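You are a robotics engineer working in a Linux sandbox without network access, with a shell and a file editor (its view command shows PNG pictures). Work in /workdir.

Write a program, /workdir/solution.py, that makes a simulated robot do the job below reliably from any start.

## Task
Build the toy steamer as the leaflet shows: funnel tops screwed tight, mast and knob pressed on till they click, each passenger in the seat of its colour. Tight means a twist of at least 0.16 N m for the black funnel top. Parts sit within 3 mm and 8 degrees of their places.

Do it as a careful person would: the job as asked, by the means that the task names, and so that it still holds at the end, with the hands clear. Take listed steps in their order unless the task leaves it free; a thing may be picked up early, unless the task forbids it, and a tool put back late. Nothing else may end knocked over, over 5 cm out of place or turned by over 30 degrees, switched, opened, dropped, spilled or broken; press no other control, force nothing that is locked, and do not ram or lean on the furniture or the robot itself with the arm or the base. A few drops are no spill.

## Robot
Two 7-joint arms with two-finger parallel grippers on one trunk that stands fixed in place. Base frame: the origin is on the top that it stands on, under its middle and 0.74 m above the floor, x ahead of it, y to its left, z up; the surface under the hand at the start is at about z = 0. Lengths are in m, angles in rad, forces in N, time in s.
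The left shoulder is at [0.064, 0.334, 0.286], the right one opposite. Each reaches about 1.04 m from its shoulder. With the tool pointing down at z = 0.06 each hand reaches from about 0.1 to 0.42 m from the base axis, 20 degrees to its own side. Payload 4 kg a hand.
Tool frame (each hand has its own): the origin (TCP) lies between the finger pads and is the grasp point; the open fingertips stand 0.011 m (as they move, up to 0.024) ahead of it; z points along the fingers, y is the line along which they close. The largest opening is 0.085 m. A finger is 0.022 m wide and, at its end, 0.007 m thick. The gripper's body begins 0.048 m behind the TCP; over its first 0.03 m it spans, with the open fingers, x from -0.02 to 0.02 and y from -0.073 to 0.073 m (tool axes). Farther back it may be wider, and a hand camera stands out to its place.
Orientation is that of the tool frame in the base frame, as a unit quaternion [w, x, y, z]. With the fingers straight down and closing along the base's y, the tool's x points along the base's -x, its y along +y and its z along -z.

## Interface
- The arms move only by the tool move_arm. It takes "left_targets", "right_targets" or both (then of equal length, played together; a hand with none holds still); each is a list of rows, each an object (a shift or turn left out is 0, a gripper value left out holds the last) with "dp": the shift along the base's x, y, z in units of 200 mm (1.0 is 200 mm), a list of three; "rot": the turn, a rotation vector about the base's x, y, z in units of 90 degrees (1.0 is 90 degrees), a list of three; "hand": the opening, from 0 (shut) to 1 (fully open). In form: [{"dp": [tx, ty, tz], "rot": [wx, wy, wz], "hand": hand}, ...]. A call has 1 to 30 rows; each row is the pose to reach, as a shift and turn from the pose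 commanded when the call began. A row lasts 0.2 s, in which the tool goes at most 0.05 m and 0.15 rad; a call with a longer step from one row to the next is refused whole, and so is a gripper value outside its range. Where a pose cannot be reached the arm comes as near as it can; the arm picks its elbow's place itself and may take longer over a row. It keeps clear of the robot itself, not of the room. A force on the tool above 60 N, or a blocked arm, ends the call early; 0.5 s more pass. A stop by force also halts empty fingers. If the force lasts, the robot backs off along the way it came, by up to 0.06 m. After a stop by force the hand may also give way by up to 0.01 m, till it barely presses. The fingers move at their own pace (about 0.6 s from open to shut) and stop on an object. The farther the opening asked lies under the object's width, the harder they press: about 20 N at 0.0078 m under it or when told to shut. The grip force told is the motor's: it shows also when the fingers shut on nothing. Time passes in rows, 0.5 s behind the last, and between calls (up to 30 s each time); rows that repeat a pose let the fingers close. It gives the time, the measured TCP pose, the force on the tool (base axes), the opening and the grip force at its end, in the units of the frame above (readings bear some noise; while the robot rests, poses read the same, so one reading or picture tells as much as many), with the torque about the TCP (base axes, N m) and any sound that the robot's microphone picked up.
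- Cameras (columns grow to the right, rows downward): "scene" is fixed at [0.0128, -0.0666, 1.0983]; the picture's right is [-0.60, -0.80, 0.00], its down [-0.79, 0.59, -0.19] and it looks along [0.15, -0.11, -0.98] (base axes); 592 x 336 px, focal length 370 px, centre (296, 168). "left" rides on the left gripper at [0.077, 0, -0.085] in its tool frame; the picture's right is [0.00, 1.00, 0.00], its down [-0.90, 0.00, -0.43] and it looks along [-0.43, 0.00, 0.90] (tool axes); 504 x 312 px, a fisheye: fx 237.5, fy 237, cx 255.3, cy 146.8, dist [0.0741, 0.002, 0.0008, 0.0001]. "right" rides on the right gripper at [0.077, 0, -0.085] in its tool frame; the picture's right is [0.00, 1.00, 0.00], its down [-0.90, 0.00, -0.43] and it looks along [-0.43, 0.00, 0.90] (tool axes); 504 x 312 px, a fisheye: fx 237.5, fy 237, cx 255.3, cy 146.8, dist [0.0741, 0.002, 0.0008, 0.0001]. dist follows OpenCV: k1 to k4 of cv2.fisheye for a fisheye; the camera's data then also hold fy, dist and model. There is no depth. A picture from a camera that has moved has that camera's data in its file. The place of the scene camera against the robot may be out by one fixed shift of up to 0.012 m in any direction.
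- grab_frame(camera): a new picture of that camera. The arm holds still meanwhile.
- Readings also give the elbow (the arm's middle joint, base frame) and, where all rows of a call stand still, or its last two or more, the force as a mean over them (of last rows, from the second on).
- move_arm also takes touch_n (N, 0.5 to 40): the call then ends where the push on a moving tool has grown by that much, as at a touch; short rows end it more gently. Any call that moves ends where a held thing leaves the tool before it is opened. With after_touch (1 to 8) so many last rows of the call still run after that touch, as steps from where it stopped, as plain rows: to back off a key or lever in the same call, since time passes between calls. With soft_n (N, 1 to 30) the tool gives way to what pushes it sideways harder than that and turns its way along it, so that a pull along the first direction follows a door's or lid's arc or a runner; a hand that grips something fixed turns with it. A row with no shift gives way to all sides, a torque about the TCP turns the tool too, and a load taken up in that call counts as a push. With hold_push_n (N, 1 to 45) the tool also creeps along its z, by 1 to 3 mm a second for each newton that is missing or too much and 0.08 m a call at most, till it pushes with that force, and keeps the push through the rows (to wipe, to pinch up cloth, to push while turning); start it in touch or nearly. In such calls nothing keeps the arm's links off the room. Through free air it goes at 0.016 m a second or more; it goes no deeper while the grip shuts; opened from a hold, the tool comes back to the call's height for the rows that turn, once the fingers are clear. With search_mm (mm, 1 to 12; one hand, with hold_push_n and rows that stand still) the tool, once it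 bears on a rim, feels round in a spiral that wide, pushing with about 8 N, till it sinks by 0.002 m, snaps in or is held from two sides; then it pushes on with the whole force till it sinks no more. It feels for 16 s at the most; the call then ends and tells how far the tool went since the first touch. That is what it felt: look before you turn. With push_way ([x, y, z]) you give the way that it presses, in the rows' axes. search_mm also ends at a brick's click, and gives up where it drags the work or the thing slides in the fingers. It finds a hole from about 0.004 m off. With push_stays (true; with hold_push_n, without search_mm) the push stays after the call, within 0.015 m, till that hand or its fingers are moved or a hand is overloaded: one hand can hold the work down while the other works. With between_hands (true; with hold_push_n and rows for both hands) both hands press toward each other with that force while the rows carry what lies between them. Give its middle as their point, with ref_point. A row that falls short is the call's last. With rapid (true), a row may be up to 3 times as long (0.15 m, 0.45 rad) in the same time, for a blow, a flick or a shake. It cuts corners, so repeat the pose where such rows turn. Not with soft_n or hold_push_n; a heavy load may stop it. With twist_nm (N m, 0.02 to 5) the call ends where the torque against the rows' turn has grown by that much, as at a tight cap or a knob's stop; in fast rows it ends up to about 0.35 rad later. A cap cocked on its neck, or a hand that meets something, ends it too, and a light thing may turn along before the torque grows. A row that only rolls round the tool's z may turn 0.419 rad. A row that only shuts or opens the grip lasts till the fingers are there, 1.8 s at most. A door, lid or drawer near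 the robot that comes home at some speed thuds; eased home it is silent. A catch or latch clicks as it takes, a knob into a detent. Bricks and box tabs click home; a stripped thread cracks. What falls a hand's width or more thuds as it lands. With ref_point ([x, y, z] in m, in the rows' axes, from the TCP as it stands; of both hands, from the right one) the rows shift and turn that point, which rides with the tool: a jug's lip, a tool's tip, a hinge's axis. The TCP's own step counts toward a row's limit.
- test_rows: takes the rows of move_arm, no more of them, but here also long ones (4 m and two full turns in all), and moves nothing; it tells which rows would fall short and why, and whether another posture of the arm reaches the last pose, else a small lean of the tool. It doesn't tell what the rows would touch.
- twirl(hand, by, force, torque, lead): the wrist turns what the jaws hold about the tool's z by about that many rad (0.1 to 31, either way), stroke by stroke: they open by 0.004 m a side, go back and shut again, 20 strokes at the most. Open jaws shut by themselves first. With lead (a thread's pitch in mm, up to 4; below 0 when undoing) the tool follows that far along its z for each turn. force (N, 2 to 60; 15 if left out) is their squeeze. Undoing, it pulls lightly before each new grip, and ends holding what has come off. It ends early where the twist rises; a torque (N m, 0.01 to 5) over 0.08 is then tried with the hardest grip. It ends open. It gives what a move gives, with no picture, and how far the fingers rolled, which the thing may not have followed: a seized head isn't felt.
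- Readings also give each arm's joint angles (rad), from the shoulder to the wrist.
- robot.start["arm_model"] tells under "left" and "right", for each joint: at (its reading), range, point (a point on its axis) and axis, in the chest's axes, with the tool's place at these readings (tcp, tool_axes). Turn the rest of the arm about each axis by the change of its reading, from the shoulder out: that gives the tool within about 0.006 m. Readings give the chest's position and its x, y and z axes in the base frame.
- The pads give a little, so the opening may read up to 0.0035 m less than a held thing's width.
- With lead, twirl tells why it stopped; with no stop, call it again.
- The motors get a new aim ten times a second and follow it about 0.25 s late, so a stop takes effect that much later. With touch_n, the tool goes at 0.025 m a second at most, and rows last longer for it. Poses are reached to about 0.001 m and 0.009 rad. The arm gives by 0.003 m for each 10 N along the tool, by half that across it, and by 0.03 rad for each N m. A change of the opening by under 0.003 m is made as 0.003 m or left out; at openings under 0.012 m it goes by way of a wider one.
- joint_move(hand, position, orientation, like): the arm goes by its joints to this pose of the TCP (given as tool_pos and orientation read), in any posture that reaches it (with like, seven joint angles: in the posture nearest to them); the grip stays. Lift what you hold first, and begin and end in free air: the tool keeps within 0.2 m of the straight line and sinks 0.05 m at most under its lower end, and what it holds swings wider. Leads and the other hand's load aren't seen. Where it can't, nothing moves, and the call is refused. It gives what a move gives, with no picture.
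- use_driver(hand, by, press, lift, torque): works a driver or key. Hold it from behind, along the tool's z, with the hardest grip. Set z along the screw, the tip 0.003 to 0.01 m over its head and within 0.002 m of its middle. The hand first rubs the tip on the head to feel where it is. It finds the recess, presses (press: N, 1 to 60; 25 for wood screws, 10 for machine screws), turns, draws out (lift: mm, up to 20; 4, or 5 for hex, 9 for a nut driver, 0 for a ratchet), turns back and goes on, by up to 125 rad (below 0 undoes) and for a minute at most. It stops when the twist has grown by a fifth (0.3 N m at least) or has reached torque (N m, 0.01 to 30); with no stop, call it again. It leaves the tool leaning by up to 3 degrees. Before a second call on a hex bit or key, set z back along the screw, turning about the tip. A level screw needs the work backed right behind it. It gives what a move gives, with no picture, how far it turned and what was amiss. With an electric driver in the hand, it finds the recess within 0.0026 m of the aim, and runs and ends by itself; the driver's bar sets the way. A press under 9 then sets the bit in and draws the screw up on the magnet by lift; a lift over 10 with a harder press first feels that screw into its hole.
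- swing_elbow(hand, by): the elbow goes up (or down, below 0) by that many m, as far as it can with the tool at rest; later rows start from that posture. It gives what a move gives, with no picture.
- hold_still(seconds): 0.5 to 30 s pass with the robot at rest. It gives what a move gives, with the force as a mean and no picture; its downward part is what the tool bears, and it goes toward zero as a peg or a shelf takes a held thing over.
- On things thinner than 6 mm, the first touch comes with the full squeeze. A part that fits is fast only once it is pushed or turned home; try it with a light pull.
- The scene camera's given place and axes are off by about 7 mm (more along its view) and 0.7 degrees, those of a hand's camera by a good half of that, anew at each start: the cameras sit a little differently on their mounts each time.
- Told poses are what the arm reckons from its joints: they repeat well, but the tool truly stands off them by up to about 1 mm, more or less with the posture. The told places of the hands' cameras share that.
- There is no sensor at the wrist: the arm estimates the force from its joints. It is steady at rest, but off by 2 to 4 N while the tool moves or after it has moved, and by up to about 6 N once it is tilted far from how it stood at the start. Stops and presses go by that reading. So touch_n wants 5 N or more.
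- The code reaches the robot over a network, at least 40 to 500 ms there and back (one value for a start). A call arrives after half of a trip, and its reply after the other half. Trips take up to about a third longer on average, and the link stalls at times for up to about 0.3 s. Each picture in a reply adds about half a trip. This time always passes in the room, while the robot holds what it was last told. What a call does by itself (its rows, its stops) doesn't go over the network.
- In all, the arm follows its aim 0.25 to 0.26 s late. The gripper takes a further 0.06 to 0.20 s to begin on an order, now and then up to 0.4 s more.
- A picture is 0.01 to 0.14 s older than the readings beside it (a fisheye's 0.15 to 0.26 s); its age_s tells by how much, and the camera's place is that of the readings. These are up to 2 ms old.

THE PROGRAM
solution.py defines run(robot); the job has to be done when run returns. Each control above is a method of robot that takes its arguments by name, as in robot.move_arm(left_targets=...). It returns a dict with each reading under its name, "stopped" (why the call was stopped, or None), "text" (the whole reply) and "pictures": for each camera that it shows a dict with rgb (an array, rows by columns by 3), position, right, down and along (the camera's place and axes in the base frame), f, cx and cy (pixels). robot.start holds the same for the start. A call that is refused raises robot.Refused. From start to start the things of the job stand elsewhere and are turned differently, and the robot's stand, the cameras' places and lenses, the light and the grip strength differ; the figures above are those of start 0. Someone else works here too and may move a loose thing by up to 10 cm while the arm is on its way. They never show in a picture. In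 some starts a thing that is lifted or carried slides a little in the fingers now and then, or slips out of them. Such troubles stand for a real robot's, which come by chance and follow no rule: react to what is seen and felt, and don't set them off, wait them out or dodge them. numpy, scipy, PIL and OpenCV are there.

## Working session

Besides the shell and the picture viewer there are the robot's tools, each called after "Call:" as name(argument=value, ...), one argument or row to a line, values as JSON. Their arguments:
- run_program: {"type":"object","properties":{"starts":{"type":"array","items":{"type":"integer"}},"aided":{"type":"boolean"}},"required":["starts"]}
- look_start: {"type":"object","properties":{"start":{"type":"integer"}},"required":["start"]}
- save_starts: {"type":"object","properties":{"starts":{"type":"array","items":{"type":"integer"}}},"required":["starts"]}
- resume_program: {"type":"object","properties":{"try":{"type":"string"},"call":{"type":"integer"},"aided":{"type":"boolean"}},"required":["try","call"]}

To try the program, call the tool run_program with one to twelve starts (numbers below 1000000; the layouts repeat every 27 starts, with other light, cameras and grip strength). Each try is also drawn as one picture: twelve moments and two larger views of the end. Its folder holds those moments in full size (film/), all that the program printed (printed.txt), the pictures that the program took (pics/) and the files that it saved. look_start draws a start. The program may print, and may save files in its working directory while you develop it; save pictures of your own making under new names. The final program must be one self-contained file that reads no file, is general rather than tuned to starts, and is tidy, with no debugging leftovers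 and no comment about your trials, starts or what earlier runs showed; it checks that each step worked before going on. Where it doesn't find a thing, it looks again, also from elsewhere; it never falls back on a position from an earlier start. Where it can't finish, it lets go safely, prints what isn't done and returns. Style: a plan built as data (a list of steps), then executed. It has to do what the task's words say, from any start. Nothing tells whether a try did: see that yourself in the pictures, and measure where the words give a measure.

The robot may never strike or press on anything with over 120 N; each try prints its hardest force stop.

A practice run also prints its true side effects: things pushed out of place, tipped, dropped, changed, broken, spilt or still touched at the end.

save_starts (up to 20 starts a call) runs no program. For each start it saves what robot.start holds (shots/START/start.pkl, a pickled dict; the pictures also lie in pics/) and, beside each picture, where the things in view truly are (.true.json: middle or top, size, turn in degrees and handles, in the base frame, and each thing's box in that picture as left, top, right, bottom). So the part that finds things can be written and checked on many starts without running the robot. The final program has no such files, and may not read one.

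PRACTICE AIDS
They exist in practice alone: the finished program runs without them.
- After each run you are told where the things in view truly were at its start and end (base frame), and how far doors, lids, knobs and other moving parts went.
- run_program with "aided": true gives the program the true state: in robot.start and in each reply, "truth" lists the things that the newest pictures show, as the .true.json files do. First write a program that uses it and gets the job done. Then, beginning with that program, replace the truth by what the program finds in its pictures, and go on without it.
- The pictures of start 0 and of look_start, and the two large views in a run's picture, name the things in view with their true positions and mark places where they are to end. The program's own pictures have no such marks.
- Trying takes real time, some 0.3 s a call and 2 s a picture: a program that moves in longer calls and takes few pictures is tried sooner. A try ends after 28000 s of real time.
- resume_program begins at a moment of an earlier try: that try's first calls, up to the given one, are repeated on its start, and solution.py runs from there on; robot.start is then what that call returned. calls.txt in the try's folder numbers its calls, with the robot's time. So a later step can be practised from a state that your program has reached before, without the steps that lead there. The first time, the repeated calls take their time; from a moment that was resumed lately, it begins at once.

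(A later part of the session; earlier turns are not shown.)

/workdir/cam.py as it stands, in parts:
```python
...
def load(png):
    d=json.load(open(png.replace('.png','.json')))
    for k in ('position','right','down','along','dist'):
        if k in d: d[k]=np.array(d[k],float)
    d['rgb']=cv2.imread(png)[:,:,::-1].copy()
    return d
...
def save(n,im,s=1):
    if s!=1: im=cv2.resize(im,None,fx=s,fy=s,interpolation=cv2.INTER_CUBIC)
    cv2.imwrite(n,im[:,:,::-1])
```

View /workdir/v/leaf.png

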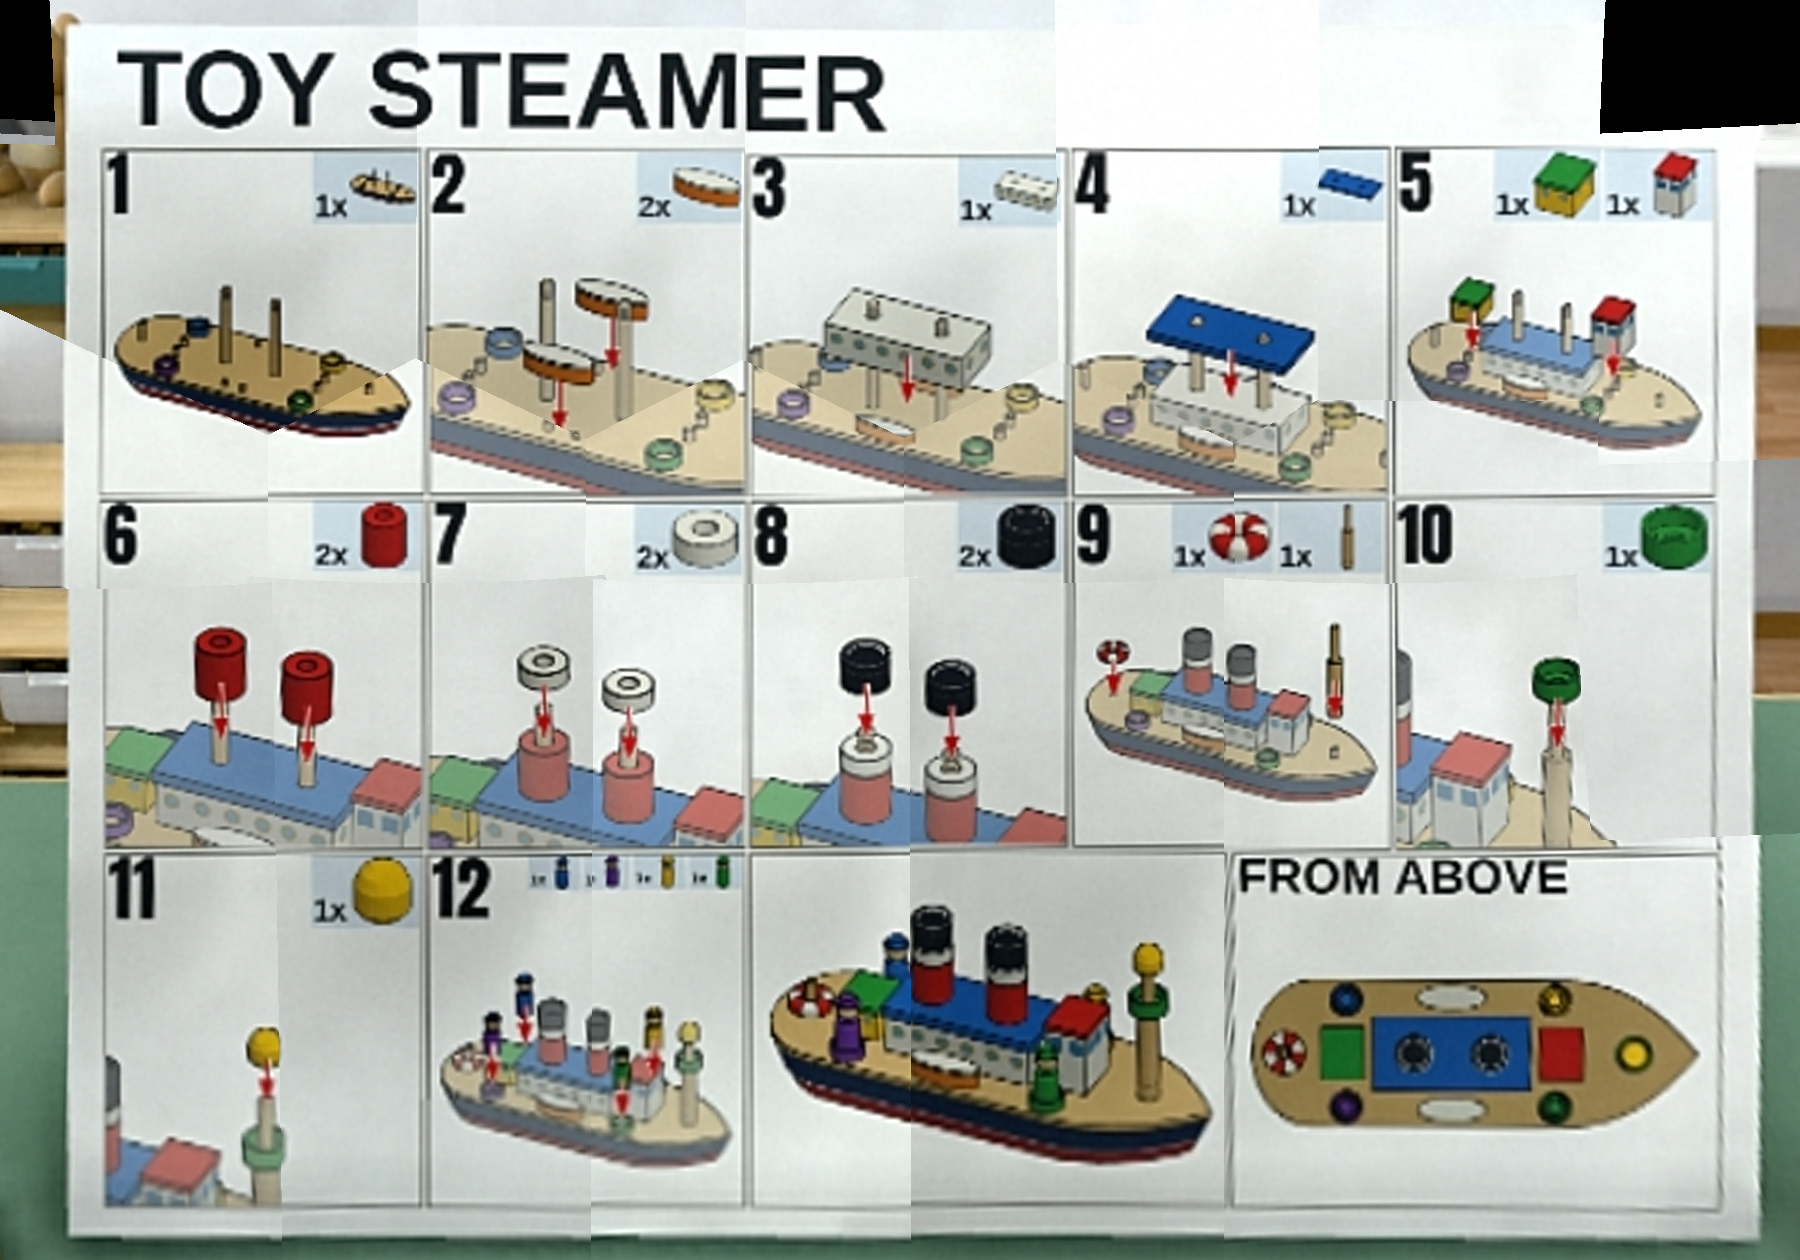

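View /workdir/runs/004_start0/film.png

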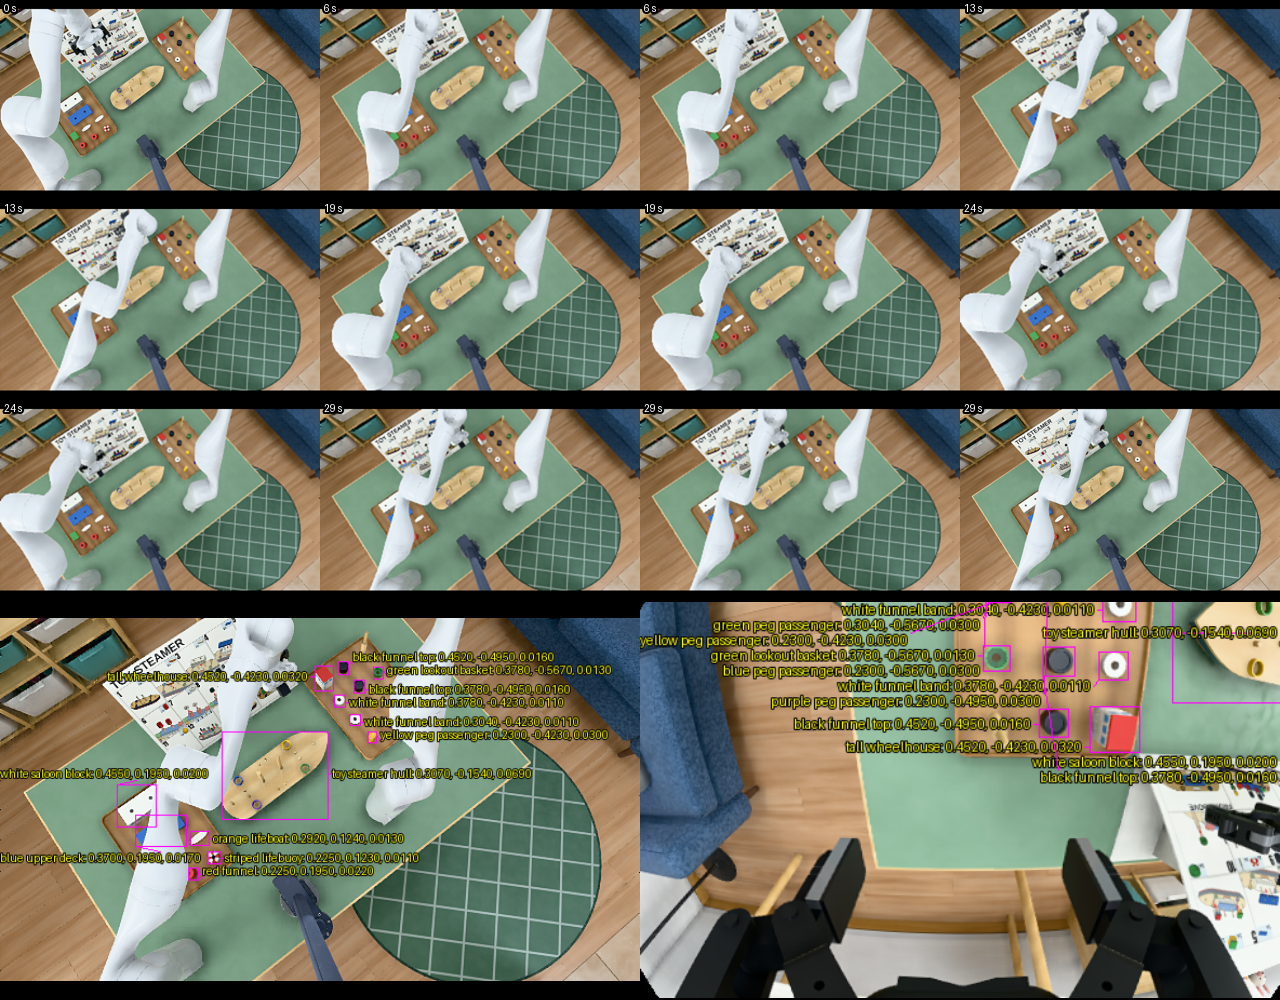

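```bash
cd /workdir; python3 -c "
import pickle,cv2,numpy as np
S=[pickle.load(open(f'shots/{s}/start.pkl','rb'))['pictures'] for s in range(30)]
for s,P in enumerate(S):
    o=[]
    for h in ('left','right'):
        p=P[h];g=p['rgb'].astype(float).mean(2)
        gx=np.abs(np.diff(g[185:215,140:190],axis=1)).max(1).mean()
        n=(g[250:300,60:130]-cv2.medianBlur(g[250:300,60:130].astype(np.float32),3)).std()
        o.append(f\"{h} sh {gx:5.1f} n {n:4.1f} mean {p['rgb'][:180].mean((0,1)).round(0)} f {p['f']} {p['fy']} {p['cx']} {p['cy']} {p['dist'][0]}\")
    print(s,' | '.join(o))
ims=[cv2.putText(S[s]['left']['rgb'][:290,30:474].copy(),str(s),(200,280),0,1,(255,0,255),2) for s in range(1,17)]
cv2.imwrite('v/a.png',np.vstack([np.hstack(ims[i:i+4]) for i in range(0,16,4)])[:,:,::-1])
"
```

```text
0 left sh 110.4 n  7.7 mean [185. 192. 168.] f 237.5 237.0 255.3 146.8 0.0741 | right sh  39.3 n  1.6 mean [150. 146. 121.] f 237.5 237.0 255.3 146.8 0.0741
1 left sh 100.2 n  2.9 mean [137. 138. 110.] f 237.5 237.0 255.3 146.8 0.0741 | right sh  42.9 n  1.8 mean [133. 131. 104.] f 237.5 237.0 255.3 146.8 0.0741
2 left sh  77.9 n  3.4 mean [154. 165. 146.] f 237.5 237.0 255.3 146.8 0.0741 | right sh  44.7 n  1.9 mean [118. 120. 102.] f 237.5 237.0 255.3 146.8 0.0741
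3 left sh  63.8 n  2.5 mean [170. 162. 126.] f 237.5 237.0 255.3 146.8 0.0741 | right sh  54.9 n  2.1 mean [139. 130. 102.] f 237.5 237.0 255.3 146.8 0.0741
4 left sh  42.3 n  2.4 mean [125. 126. 102.] f 237.5 237.0 255.3 146.8 0.0741 | right sh  40.4 n  2.0 mean [115. 111.  86.] f 237.5 237.0 255.3 146.8 0.0741
5 left sh  63.3 n  1.4 mean [150. 146. 113.] f 237.5 237.0 255.3 146.8 0.0741 | right sh  47.1 n  2.5 mean [140. 131.  97.] f 237.5 237.0 255.3 146.8 0.0741
6 left sh  52.2 n  1.9 mean [177. 177. 150.] f 237.5 237.0 255.3 146.8 0.0741 | right sh  51.1 n  1.8 mean [153. 145. 114.] f 237.5 237.0 255.3 146.8 0.0741
7 left sh  40.5 n  2.2 mean [124. 132. 110.] f 237.5 237.0 255.3 146.8 0.0741 | right sh  52.8 n  2.2 mean [113. 120. 101.] f 237.5 237.0 255.3 146.8 0.0741
8 left sh  53.1 n  2.2 mean [170. 170. 142.] f 237.5 237.0 255.3 146.8 0.0741 | right sh  68.9 n  5.2 mean [159. 154. 128.] f 237.5 237.0 255.3 146.8 0.0741
9 left sh  76.1 n  4.3 mean [160. 163. 135.] f 237.5 237.0 255.3 146.8 0.0741 | right sh  73.5 n  2.1 mean [167. 167. 137.] f 237.5 237.0 255.3 146.8 0.0741
10 left sh  58.1 n  1.7 mean [165. 172. 147.] f 237.5 237.0 255.3 146.8 0.0741 | right sh  35.6 n  2.1 mean [139. 138. 116.] f 237.5 237.0 255.3 146.8 0.0741
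11 left sh  96.7 n  6.0 mean [144. 153. 130.] f 237.5 237.0 255.3 146.8 0.0741 | right sh  82.4 n  5.0 mean [156. 158. 130.] f 237.5 237.0 255.3 146.8 0.0741
12 left sh  56.6 n  2.3 mean [157. 163. 133.] f 237.5 237.0 255.3 146.8 0.0741 | right sh  60.7 n  3.7 mean [134. 135. 104.] f 237.5 237.0 255.3 146.8 0.0741
13 left sh  59.9 n  2.3 mean [145. 147. 117.] f 237.5 237.0 255.3 146.8 0.0741 | right sh  50.2 n  2.6 mean [141. 133. 100.] f 237.5 237.0 255.3 146.8 0.0741
14 left sh  82.4 n  3.5 mean [167. 177. 152.] f 237.5 237.0 255.3 146.8 0.0741 | right sh  62.4 n  2.6 mean [174. 166. 135.] f 237.5 237.0 255.3 146.8 0.0741
15 left sh  62.5 n  2.2 mean [134. 131. 102.] f 237.5 237.0 255.3 146.8 0.0741 | right sh  33.7 n  1.4 mean [147. 138. 105.] f 237.5 237.0 255.3 146.8 0.0741
16 left sh  58.6 n  1.9 mean [151. 152. 124.] f 237.5 237.0 255.3 146.8 0.0741 | right sh  56.8 n  2.0 mean [164. 163. 136.] f 237.5 237.0 255.3 146.8 0.0741
17 left sh  81.3 n  7.2 mean [168. 153. 121.] f 237.5 237.0 255.3 146.8 0.0741 | right sh  39.1 n  1.2 mean [154. 147. 116.] f 237.5 237.0 255.3 146.8 0.0741
18 left sh 126.0 n  4.7 mean [153. 153. 119.] f 237.5 237.0 255.3 146.8 0.0741 | right sh  67.3 n  3.9 mean [146. 139. 106.] f 237.5 237.0 255.3 146.8 0.0741
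19 left sh 125.5 n  4.6 mean [174. 180. 151.] f 237.5 237.0 255.3 146.8 0.0741 | right sh  84.9 n  2.3 mean [174. 176. 143.] f 237.5 237.0 255.3 146.8 0.0741
20 left sh  49.2 n  1.6 mean [155. 165. 140.] f 237.5 237.0 255.3 146.8 0.0741 | right sh  79.6 n  5.6 mean [167. 171. 144.] f 237.5 237.0 255.3 146.8 0.0741
21 left sh  93.6 n  2.0 mean [157. 167. 148.] f 237.5 237.0 255.3 146.8 0.0741 | right sh  59.5 n  2.3 mean [150. 152. 127.] f 237.5 237.0 255.3 146.8 0.0741
22 left sh  62.9 n  2.5 mean [164. 169. 140.] f 237.5 237.0 255.3 146.8 0.0741 | right sh  77.4 n  2.2 mean [153. 152. 115.] f 237.5 237.0 255.3 146.8 0.0741
23 left sh 105.7 n  2.6 mean [184. 184. 146.] f 237.5 237.0 255.3 146.8 0.0741 | right sh  52.3 n  3.2 mean [165. 162. 128.] f 237.5 237.0 255.3 146.8 0.0741
24 left sh  61.0 n  2.6 mean [142. 140. 108.] f 237.5 237.0 255.3 146.8 0.0741 | right sh  44.6 n  3.2 mean [112. 110.  82.] f 237.5 237.0 255.3 146.8 0.0741
25 left sh  77.2 n  3.9 mean [184. 188. 159.] f 237.5 237.0 255.3 146.8 0.0741 | right sh  77.8 n  1.8 mean [160. 161. 138.] f 237.5 237.0 255.3 146.8 0.0741
26 left sh  84.3 n  3.4 mean [158. 162. 137.] f 237.5 237.0 255.3 146.8 0.0741 | right sh  40.4 n  1.2 mean [141. 141. 114.] f 237.5 237.0 255.3 146.8 0.0741
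27 left sh  82.2 n  2.7 mean [178. 174. 134.] f 237.5 237.0 255.3 146.8 0.0741 | right sh  48.4 n  2.3 mean [126. 122.  92.] f 237.5 237.0 255.3 146.8 0.0741
28 left sh  56.4 n  2.4 mean [182. 181. 140.] f 237.5 237.0 255.3 146.8 0.0741 | right sh  42.5 n  1.8 mean [160. 158. 119.] f 237.5 237.0 255.3 146.8 0.0741
29 left sh  68.7 n  2.7 mean [156. 151. 116.] f 237.5 237.0 255.3 146.8 0.0741 | right sh  68.6 n  2.1 mean [156. 152. 113.] f 237.5 237.0 255.3 146.8 0.0741
```

View /workdir/v/a.png

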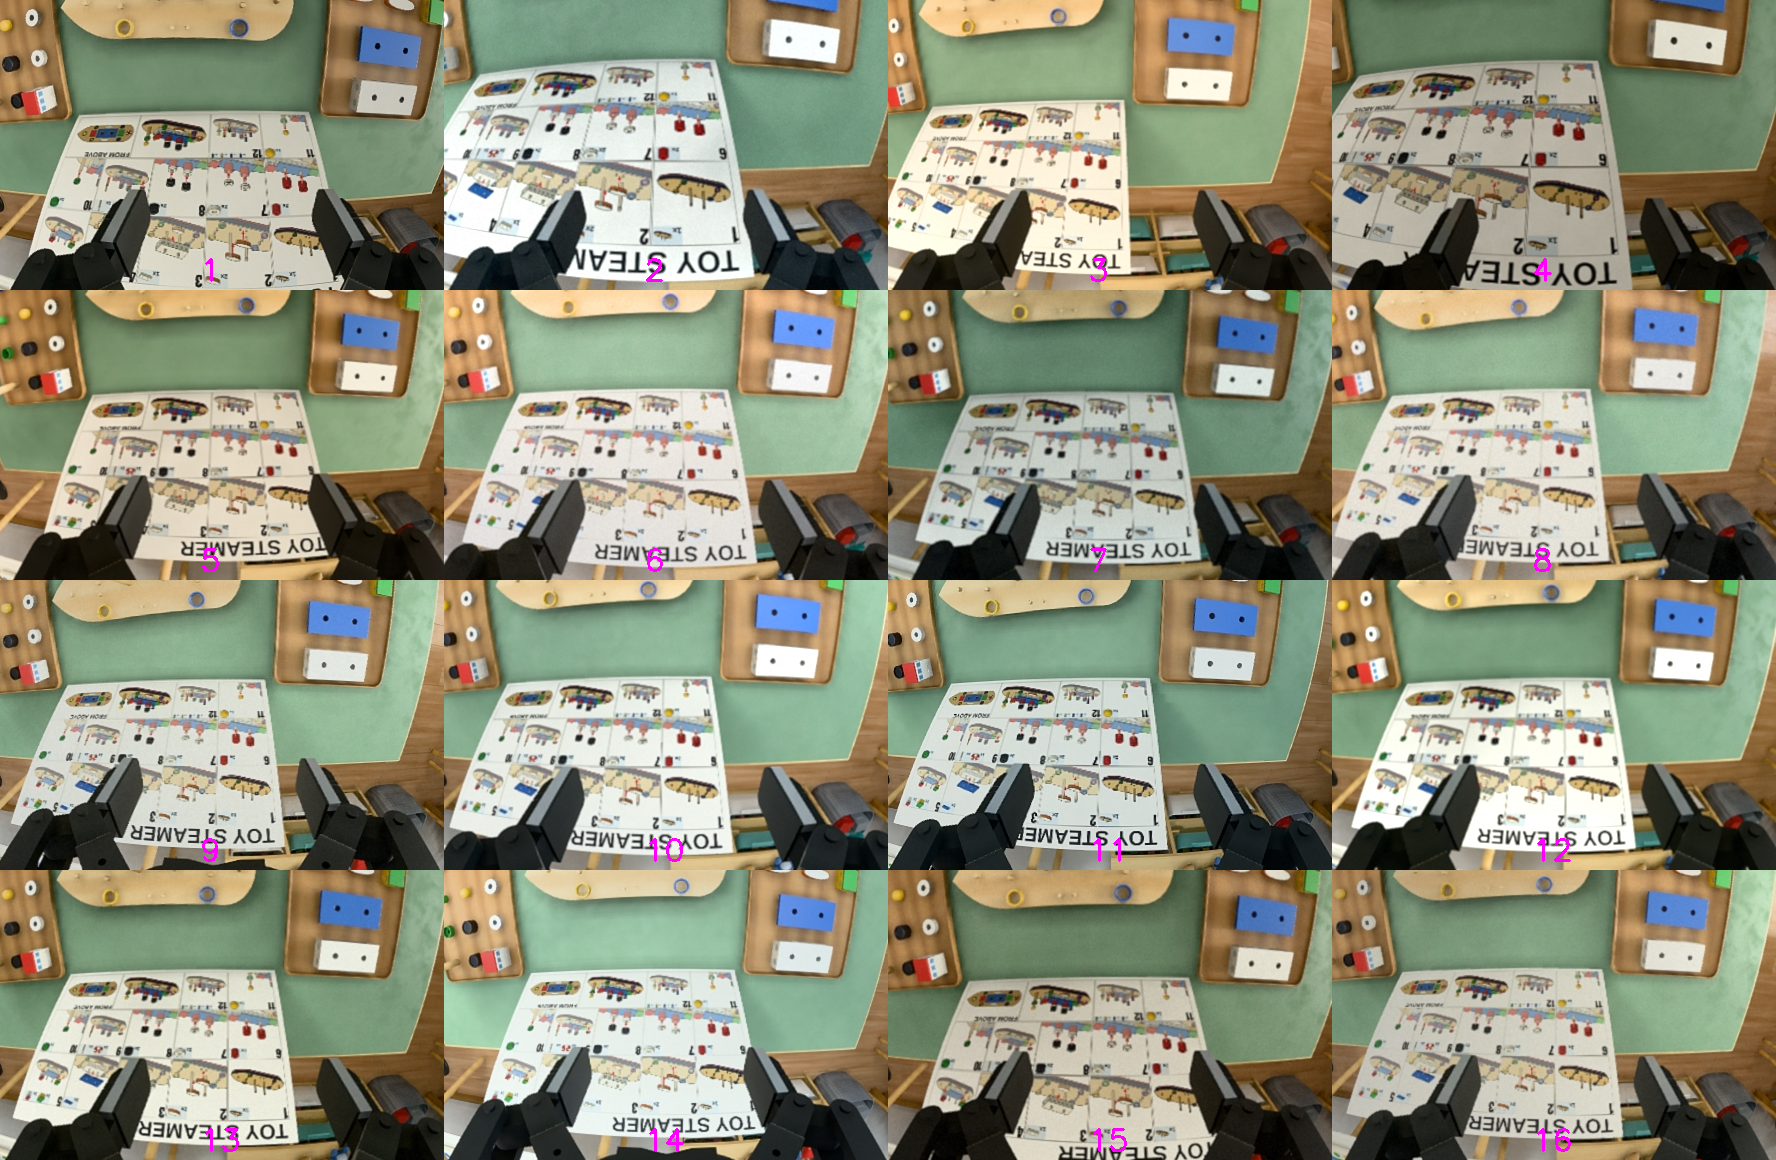

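```bash
cd /workdir; cat > lib0.py <<'E'
import numpy as np, pickle
from scipy.spatial.transform import Rotation as Rot
DOWN=Rot.from_quat([0,1,0,0])
def rq(q): return Rot.from_quat([q[1],q[2],q[3],q[0]])
def ori(yaw=0,pitch=0):
    return Rot.from_euler('z',yaw,degrees=True)*Rot.from_euler('y',-pitch,degrees=True)*DOWN
LOG=[]
class Arm:
    def __init__(s,robot,h):
        s.r=robot;s.h=h;s.last=robot.start;s.sync(robot.start)
    def sync(s,rep):
        s.p=np.array(rep[s.h+'_tool_pos']);s.R=rq(rep[s.h+'_orientation'])
    def go(s,p,R=None,hand=None,step=0.045,hold=0,**kw):
        p=np.array(p,float);R=s.R if R is None else R
        d=p-s.p;w=(R*s.R.inv()).as_rotvec()
        n=int(max(1,np.ceil(np.linalg.norm(d)/step),np.ceil(np.linalg.norm(w)/0.14)))
        rows=[dict(dp=list(d*min(n,i+1)/n/0.2),rot=list(w*min(n,i+1)/n/(np.pi/2))) for i in range(n+hold)]
        if hand is not None:
            for r in rows:r['hand']=hand
        rep=s.r.move_arm(**{s.h+'_targets':rows},**kw)
        s.p=p;s.R=R;s.last=rep
        e=np.array(rep[s.h+'_tool_pos'])-p
        ea=np.degrees((rq(rep[s.h+'_orientation'])*R.inv()).magnitude())
        print(s.h,'go',np.round(p,4),'err',np.round(e*1000,1),round(ea,2),'F',rep[s.h+'_ft_force'],'w',rep[s.h+'_grip_width'],rep['stopped'],np.round(rep[s.h+'_joint angles'],2))
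        if rep['stopped'] or np.linalg.norm(e)>0.004: s.sync(rep); print('   ',rep['text'].split('\nt:')[0][:300])
        return rep
    def cam_at(s,c,R):
        return s.go(np.array(c)-R.apply([0.077,0,-0.085]),R)
    def snap(s,tag,cam=None):
        rep=s.r.hold_still(seconds=0.5)
        g=s.r.grab_frame(camera=cam or s.h)
        LOG.append(dict(tag=tag,hand=cam or s.h,rep={k:v for k,v in rep.items() if k not in('pictures','text')},pic=g['pictures'][cam or s.h],truth=g.get('truth')))
        return g
    def look(s,tag,t,dist,yaw,pitch,aim=0):
        R=ori(yaw,pitch);a=np.radians(25.4+pitch-aim)
        d=Rot.from_euler('z',yaw,degrees=True).apply([np.sin(a),0,-np.cos(a)])
        s.cam_at(np.array(t)-d*dist,R);return s.snap(tag)
def dump(n='log.pkl'): pickle.dump(LOG,open(n,'wb'))
E
cat lib0.py > solution.py; cat >> solution.py <<'E'
def run(robot):
    L=Arm(robot,'left');R=Arm(robot,'right')
    try:
        L.go([0.40,-0.05,0.3])
        for yaw in (0,60,120,180,240):
            L.look('hull',[0.3,-0.13,0.04],0.27,yaw,0,20)
        for yaw in (180,90):
            L.look('hull',[0.3,-0.13,0.04],0.27,yaw,-15,5)
        L.look('hull',[0.3,-0.13,0.04],0.30,0,10,0)
        for y in (-0.27,-0.15,-0.04):
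            L.look('hullclose',[0.3,y,0.04],0.22,0,-10,15)
        L.go([0.3,0.05,0.25],ori(0,0))
        for yaw in (0,90,180):
            L.look('ltray',[0.35,0.19,0.01],0.27,yaw,0,20)
        L.go([0.35,0.1,0.25],ori(90,0))
        for t in ([0.455,0.195],[0.37,0.195],[0.292,0.124],[0.292,0.277],[0.225,0.123],[0.225,0.195]):
            L.look('lclose',t+[0.02],0.18,90,0,10)
        L.go([0.35,0.1,0.25],ori(90,0))
        for x in (0.42,0.3):
            L.look('lside',[x,0.17,0.02],0.2,90,25,0)
        L.go([0.35,0.2,0.3],ori(90,0))
        R.go([0.40,-0.45,0.3])
        for yaw in (0,90,180):
            R.look('rtray',[0.35,-0.495,0.01],0.30,yaw,0,20)
        R.go([0.4,-0.45,0.3],ori(90,0))
        for x in (0.44,0.36,0.28):
            R.look('rclose',[x,-0.5,0.02],0.22,90,-15,10)
        R.go([0.4,-0.6,0.3],ori(90,0))
        for x in (0.27,0.34,0.42):
            R.look('rside',[x,-0.54,0.03],0.21,90,35,0)
        R.go([0.4,-0.6,0.3],ori(90,0))
        R.go([0.35,-0.3,0.3],ori(90,0))
        for yaw in (0,60,120,180,240):
            R.look('hull',[0.3,-0.15,0.04],0.27,yaw,0,20)
        R.go([0.4,-0.2,0.3],ori(180,0))
        R.look('hullside',[0.3,-0.15,0.06],0.25,180,25,0)
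        R.go([0.35,-0.3,0.3],ori(90,0))
        R.look('hullside',[0.3,-0.26,0.05],0.2,90,35,0)
    finally:
        dump()
E
```

```text
(no output)
```

Call:
run_program(
  starts=[25],
  aided=true,
)

```text
start 25: the program ran to its end; ended at 146 s after 126 calls; force stops 0; side effects: none; picture: runs/005_start25/film.png
truly, at the start (base frame, m): toy steamer hull middle [0.3, -0.15, 0.069], turned -90.0 degrees; orange lifeboat middle [0.292, 0.207, 0.013], turned -90.0 degrees; orange lifeboat middle [0.292, 0.124, 0.013], turned -90.0 degrees; white saloon block middle [0.455, 0.195, 0.02], turned -90.0 degrees; blue upper deck middle [0.37, 0.195, 0.017], turned -90.0 degrees; tall wheelhouse middle [0.452, -0.423, 0.032], turned -90.0 degrees; low yellow cabin middle [0.292, 0.277, 0.019], turned -90.0 degrees; red funnel middle [0.225, 0.267, 0.022], turned -90.0 degrees; white funnel band middle [0.378, -0.423, 0.011], turned -90.0 degrees; red funnel middle [0.225, 0.195, 0.022], turned -90.0 degrees; white funnel band middle [0.304, -0.423, 0.011], turned -90.0 degrees; green lookout basket middle [0.378, -0.567, 0.013], turned -90.0 degrees; green peg passenger middle [0.304, -0.567, 0.03], turned -90.0 degrees; yellow peg passenger middle [0.23, -0.423, 0.03], turned -90.0 degrees; purple peg passenger middle [0.23, -0.495, 0.03], turned -90.0 degrees; blue peg passenger middle [0.23, -0.567, 0.03], turned -90.0 degrees
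truly, at the end (base frame, m): toy steamer hull middle [0.3, -0.15, 0.069], turned -90.0 degrees; orange lifeboat middle [0.292, 0.207, 0.013], turned -90.0 degrees; orange lifeboat middle [0.292, 0.124, 0.013], turned -90.0 degrees; white saloon block middle [0.455, 0.195, 0.02], turned -90.0 degrees; blue upper deck middle [0.37, 0.195, 0.017], turned -90.0 degrees; tall wheelhouse middle [0.452, -0.423, 0.032], turned -90.0 degrees; low yellow cabin middle [0.292, 0.277, 0.019], turned -90.0 degrees; red funnel middle [0.225, 0.267, 0.022], turned -90.0 degrees; white funnel band middle [0.378, -0.423, 0.011], turned -90.0 degrees; red funnel middle [0.225, 0.195, 0.022], turned -90.0 degrees; white funnel band middle [0.304, -0.423, 0.011], turned -90.0 degrees; green peg passenger middle [0.304, -0.567, 0.03], turned -90.0 degrees; yellow peg passenger middle [0.23, -0.423, 0.03], turned -90.0 degrees; blue peg passenger middle [0.23, -0.567, 0.03], turned -90.0 degrees; striped lifebuoy middle [0.225, 0.123, 0.011], turned -90.0 degrees; wooden funnel tray middle [0.34, -0.495, 0.008], turned -90.0 degrees
 [0.8, -0.8, -0.1] w 0.0853 None [-0.19  0.14  0.18  1.74 -0.02  1.27 -1.21]
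right go [ 0.44   -0.4492  0.138 ] err [ 0.3  0.1 -0.3] 0.15 F [2.8, 1.2, -0.1] w 0.0853 None [ 0.01  0.42  0.16  1.99  0.29  0.73 -1.66]
right go [ 0.36   -0.4492  0.138 ] err [0.1 0.8 0.8] 0.38 F [2.0, 1.4, 0.2] w 0.0853 None [ 0.03  0.27  0.2   2.24  0.35  0.62 -1.69]
right go [ 0.28   -0.4492  0.138 ] err [-0.3  0.3  0.1] 0.26 F [2.2, 0.2, 0.6] w 0.0853 None [ 0.03  0.13  0.24  2.45  0.43  0.55 -1.73]
right go [ 0.4 -0.6  0.3] err [0.  0.3 0. ] 0.11 F [1.5, 1.3, 1.1] w 0.0853 None [-0.61  0.31  0.09  1.51 -0.03  1.32 -0.87]
right go [ 0.27   -0.6108  0.1083] err [-0.5  0.2 -0.3] 0.29 F [0.9, -1.2, 1.2] w 0.0853 None [-1.1   0.76  0.07  1.63 -0.29  1.34 -0.25]
right go [ 0.34   -0.6108  0.1083] err [-0.9 -0.4  0.7] 0.12 F [2.0, -1.1, 0.0] w 0.0853 None [-1.    0.81  0.05  1.5  -0.34  1.38 -0.37]
right go [ 0.42   -0.6108  0.1083] err [-0.2 -0.2  0.7] 0.26 F [0.2, -0.1, 0.5] w 0.0853 None [-0.89  0.9   0.04  1.3  -0.38  1.46 -0.51]
right go [ 0.4 -0.6  0.3] err [-0.1  0.6 -0.4] 0.16 F [0.9, -0.2, 1.1] w 0.0853 None [-0.55  0.31  0.17  1.51 -0.05  1.32 -0.85]
right go [ 0.35 -0.3   0.3 ] err [ 0.2 -0.4 -0.4] 0.16 F [1.5, 0.0, 0.6] w 0.0853 None [-0.06 -0.01 -0.15  1.9  -0.    1.26 -1.67]
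right go [ 0.3516 -0.15    0.2238] err [ 0.6 -0.4  0.2] 0.36 F [0.5, -0.4, 0.3] w 0.0853 None [ 1.61  0.47  1.49  1.98 -0.52  1.18 -3.06]
right go [ 0.3258 -0.1053  0.2238] err [ 0.1 -0.4  0.6] 0.26 F [1.4, -0.2, 0.1] w 0.0853 None [ 1.66  0.36  1.27  1.96 -0.39  1.11 -2.32]
right go [ 0.2742 -0.1053  0.2238] err [ 0.2 -0.3 -0.5] 0.15 F [1.7, -0.3, 0.7] w 0.0853 None [ 1.7   0.15  1.02  2.06 -0.15  1.01 -1.65]
right go [ 0.2484 -0.15    0.2238] err [-0.  0. -0.] 0.41 F [1.2, 1.2, 0.1] w 0.0853 None [ 1.64 -0.04  0.87  2.18  0.04  0.98 -0.79]
right go [ 0.2742 -0.1947  0.2238] err [0.3 0.1 0.2] 0.42 F [0.9, 1.7, 0.9] w 0.0853 None [ 1.79 -0.13  1.15  2.2   0.13  0.99  0.34]
right go [ 0.4 -0.2  0.3] err [0.5 0.3 0.3] 0.41 F [1.0, -0.4, 0.5] w 0.0853 None [ 1.4   0.32  1.36  1.74 -0.32  1.34  0.03]
right go [ 0.3869 -0.15    0.1749] err [ 0.1 -0.2 -0.5] 0.29 F [0.3, -0.9, 2.0] w 0.0853 None [ 0.96  0.77  1.02  1.62 -0.61  1.59  0.21]
right go [ 0.35 -0.3   0.3 ] err [-0.4  1.2  0.8] 0.28 F [2.1, 0.3, 0.4] w 0.0853 None [ 1.41  0.61  2.05  1.93 -0.54  1.52 -0.82]
right go [ 0.3    -0.3221  0.1233] err [ 0.5 -0.   0.1] 0.19 F [1.1, -0.5, 0.9] w 0.0853 None [ 0.19  0.68  1.16  2.35 -0.92  1.37  0.11]
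```

```bash
cd /workdir; ls runs/005_start25; cat >> cam.py <<'E'
def mosaic(ims,nc,name,s=1,labels=None):
    ims=[cv2.resize(np.ascontiguousarray(i),None,fx=s,fy=s,interpolation=cv2.INTER_CUBIC) if s!=1 else i.copy() for i in ims]
    if labels is not None:
        for i,l in zip(ims,labels): cv2.putText(i,str(l),(4,16),0,0.55,(255,0,255),2)
    H=max(i.shape[0] for i in ims);W=max(i.shape[1] for i in ims)
    nr=-(-len(ims)//nc);o=np.zeros((nr*H,nc*W,3),np.uint8)
    for k,i in enumerate(ims): o[k//nc*H:k//nc*H+i.shape[0],k%nc*W:k%nc*W+i.shape[1]]=i
    save(name,o)
E
python3 -c "
from cam import *
import pickle
L=pickle.load(open('runs/005_start25/log.pkl','rb'))
print([(i,l['tag']) for i,l in enumerate(L)])
T={}
for l in L:
    for t in l['truth']: T[(t['name'],tuple(t['centre']))]=t['size']
for k in sorted(T): print(k,T[k])
idx=[0,2,7,9,len(L)-2,len(L)-1]
mosaic([L[i]['pic']['rgb'][:230] for i in idx],2,'v/a.png',1.9,idx)
"
```

```text
calls.txt
film
film.png
log.pkl
pics
printed.txt
solution.py
[(0, 'hull'), (1, 'hull'), (2, 'hull'), (3, 'hull'), (4, 'hull'), (5, 'hull'), (6, 'hull'), (7, 'hull'), (8, 'hullclose'), (9, 'hullclose'), (10, 'hullclose'), (11, 'ltray'), (12, 'ltray'), (13, 'ltray'), (14, 'lclose'), (15, 'lclose'), (16, 'lclose'), (17, 'lclose'), (18, 'lclose'), (19, 'lclose'), (20, 'lside'), (21, 'lside'), (22, 'rtray'), (23, 'rtray'), (24, 'rtray'), (25, 'rclose'), (26, 'rclose'), (27, 'rclose'), (28, 'rside'), (29, 'rside'), (30, 'rside'), (31, 'hull'), (32, 'hull'), (33, 'hull'), (34, 'hull'), (35, 'hull'), (36, 'hullside'), (37, 'hullside')]
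('black funnel top', (0.378, -0.495, 0.016)) [0.03, 0.03, 0.022]
('black funnel top', (0.452, -0.495, 0.016)) [0.03, 0.03, 0.022]
('blue peg passenger', (0.23, -0.567, 0.03)) [0.018, 0.018, 0.049]
('blue upper deck', (0.37, 0.195, 0.017)) [0.124, 0.058, 0.008]
('green lookout basket', (0.378, -0.567, 0.013)) [0.028, 0.027, 0.016]
('green peg passenger', (0.304, -0.567, 0.03)) [0.018, 0.018, 0.049]
('low yellow cabin', (0.292, 0.277, 0.019)) [0.034, 0.042, 0.028]
('orange lifeboat', (0.292, 0.124, 0.013)) [0.054, 0.019, 0.015]
('orange lifeboat', (0.292, 0.207, 0.013)) [0.054, 0.019, 0.015]
('purple peg passenger', (0.23, -0.495, 0.03)) [0.018, 0.018, 0.049]
('red funnel', (0.225, 0.195, 0.022)) [0.03, 0.03, 0.034]
('red funnel', (0.225, 0.267, 0.022)) [0.03, 0.03, 0.034]
('striped lifebuoy', (0.225, 0.123, 0.011)) [0.033, 0.033, 0.011]
('tall wheelhouse', (0.452, -0.423, 0.032)) [0.034, 0.042, 0.054]
('toy steamer hull', (0.3, -0.15, 0.069)) [0.35, 0.115, 0.138]
('white funnel band', (0.304, -0.423, 0.011)) [0.03, 0.03, 0.012]
('white funnel band', (0.378, -0.423, 0.011)) [0.03, 0.03, 0.012]
('white saloon block', (0.455, 0.195, 0.02)) [0.12, 0.054, 0.03]
('yellow peg passenger', (0.23, -0.423, 0.03)) [0.018, 0.018, 0.049]
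```

View /workdir/v/a.png

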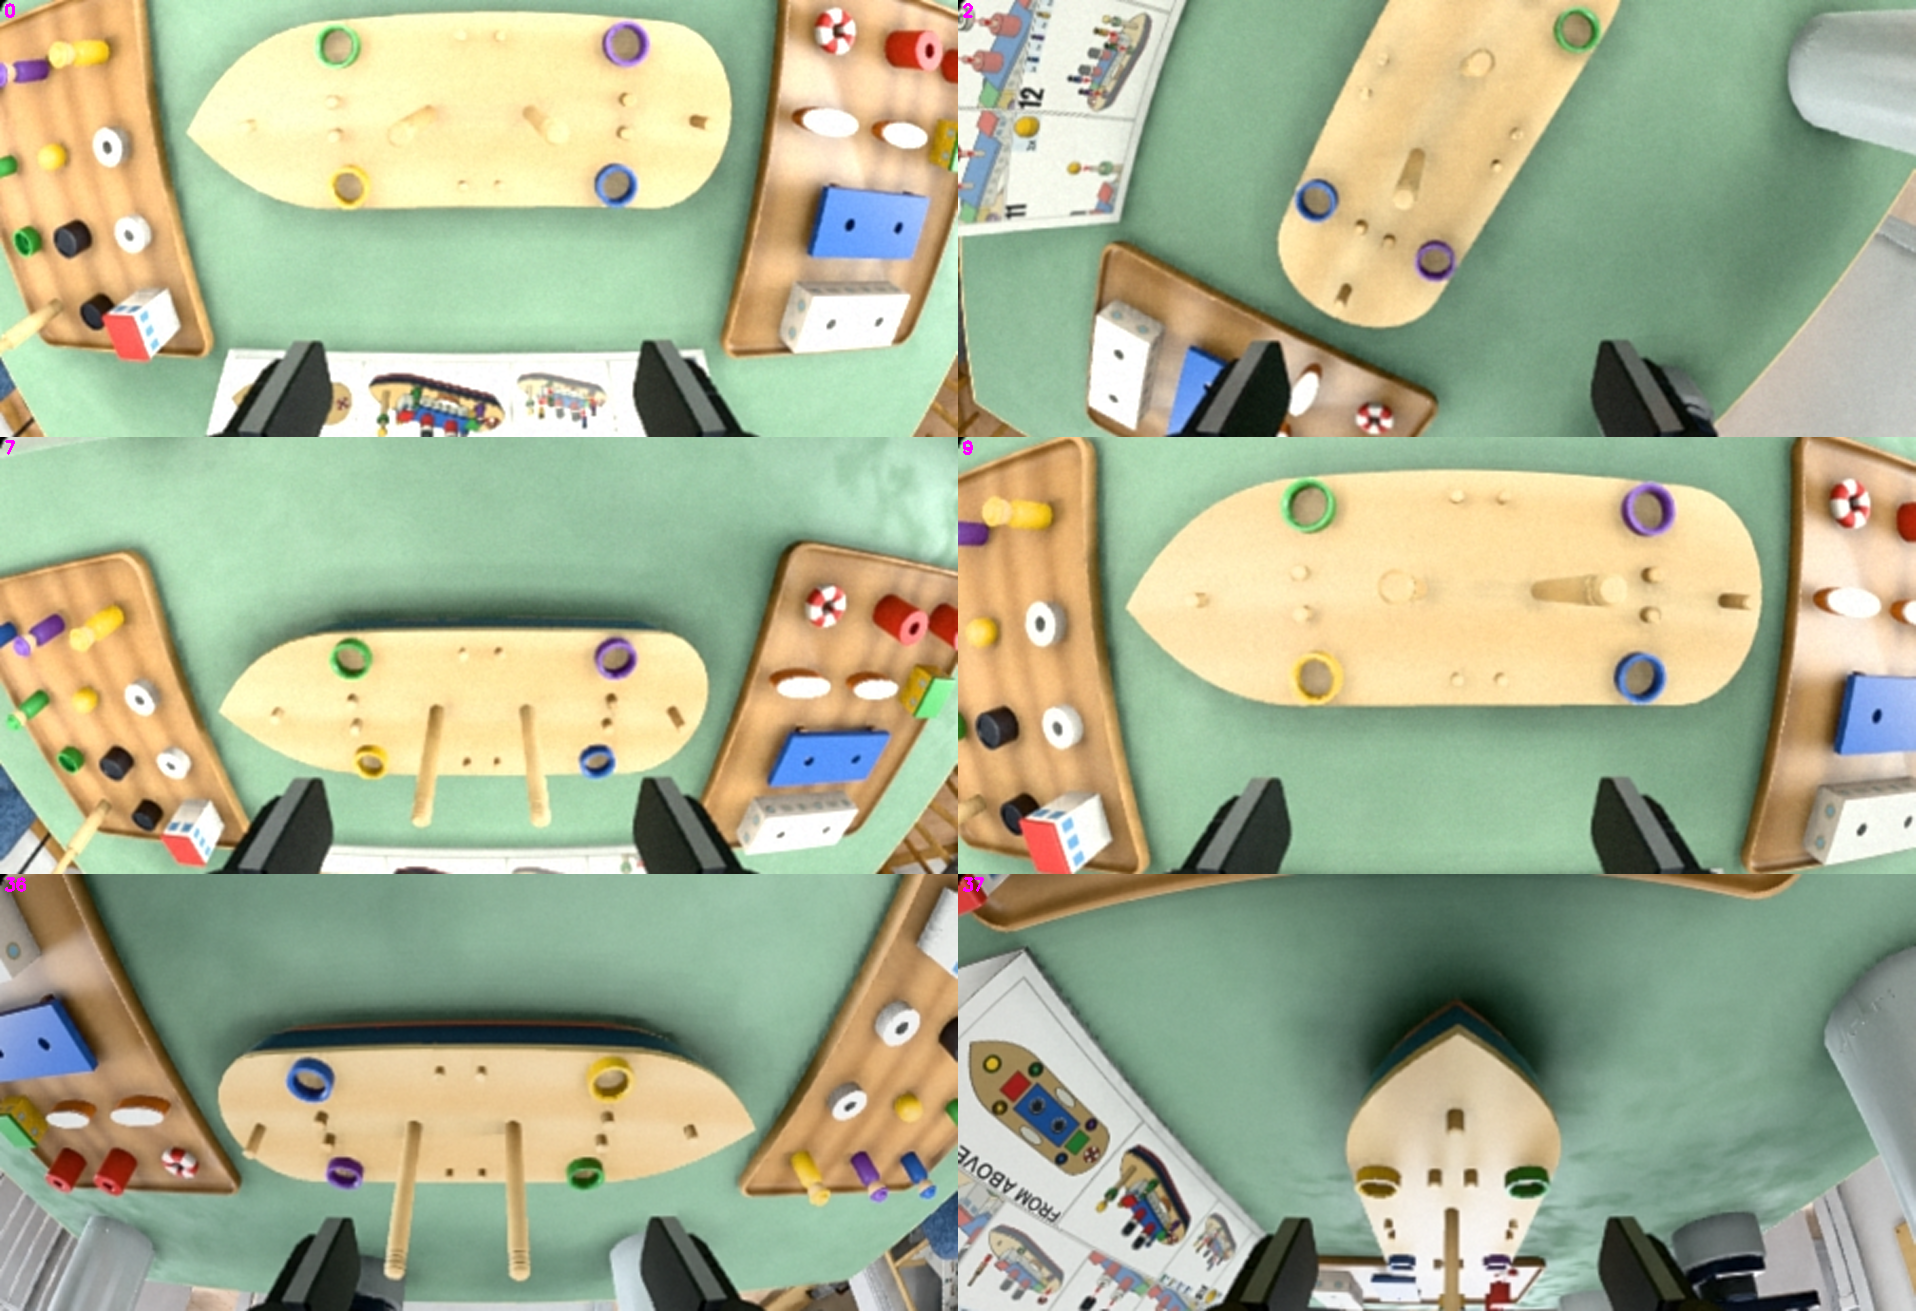

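```bash
cd /workdir; python3 -c "
from cam import *
import pickle
L=pickle.load(open('runs/005_start25/log.pkl','rb'))
idx=[15,18,20,21,26,28,29,30]
mosaic([L[i]['pic']['rgb'][10:210,70:440] for i in idx],2,'v/a.png',2.4,idx)
"
```

```text
(no output)
```

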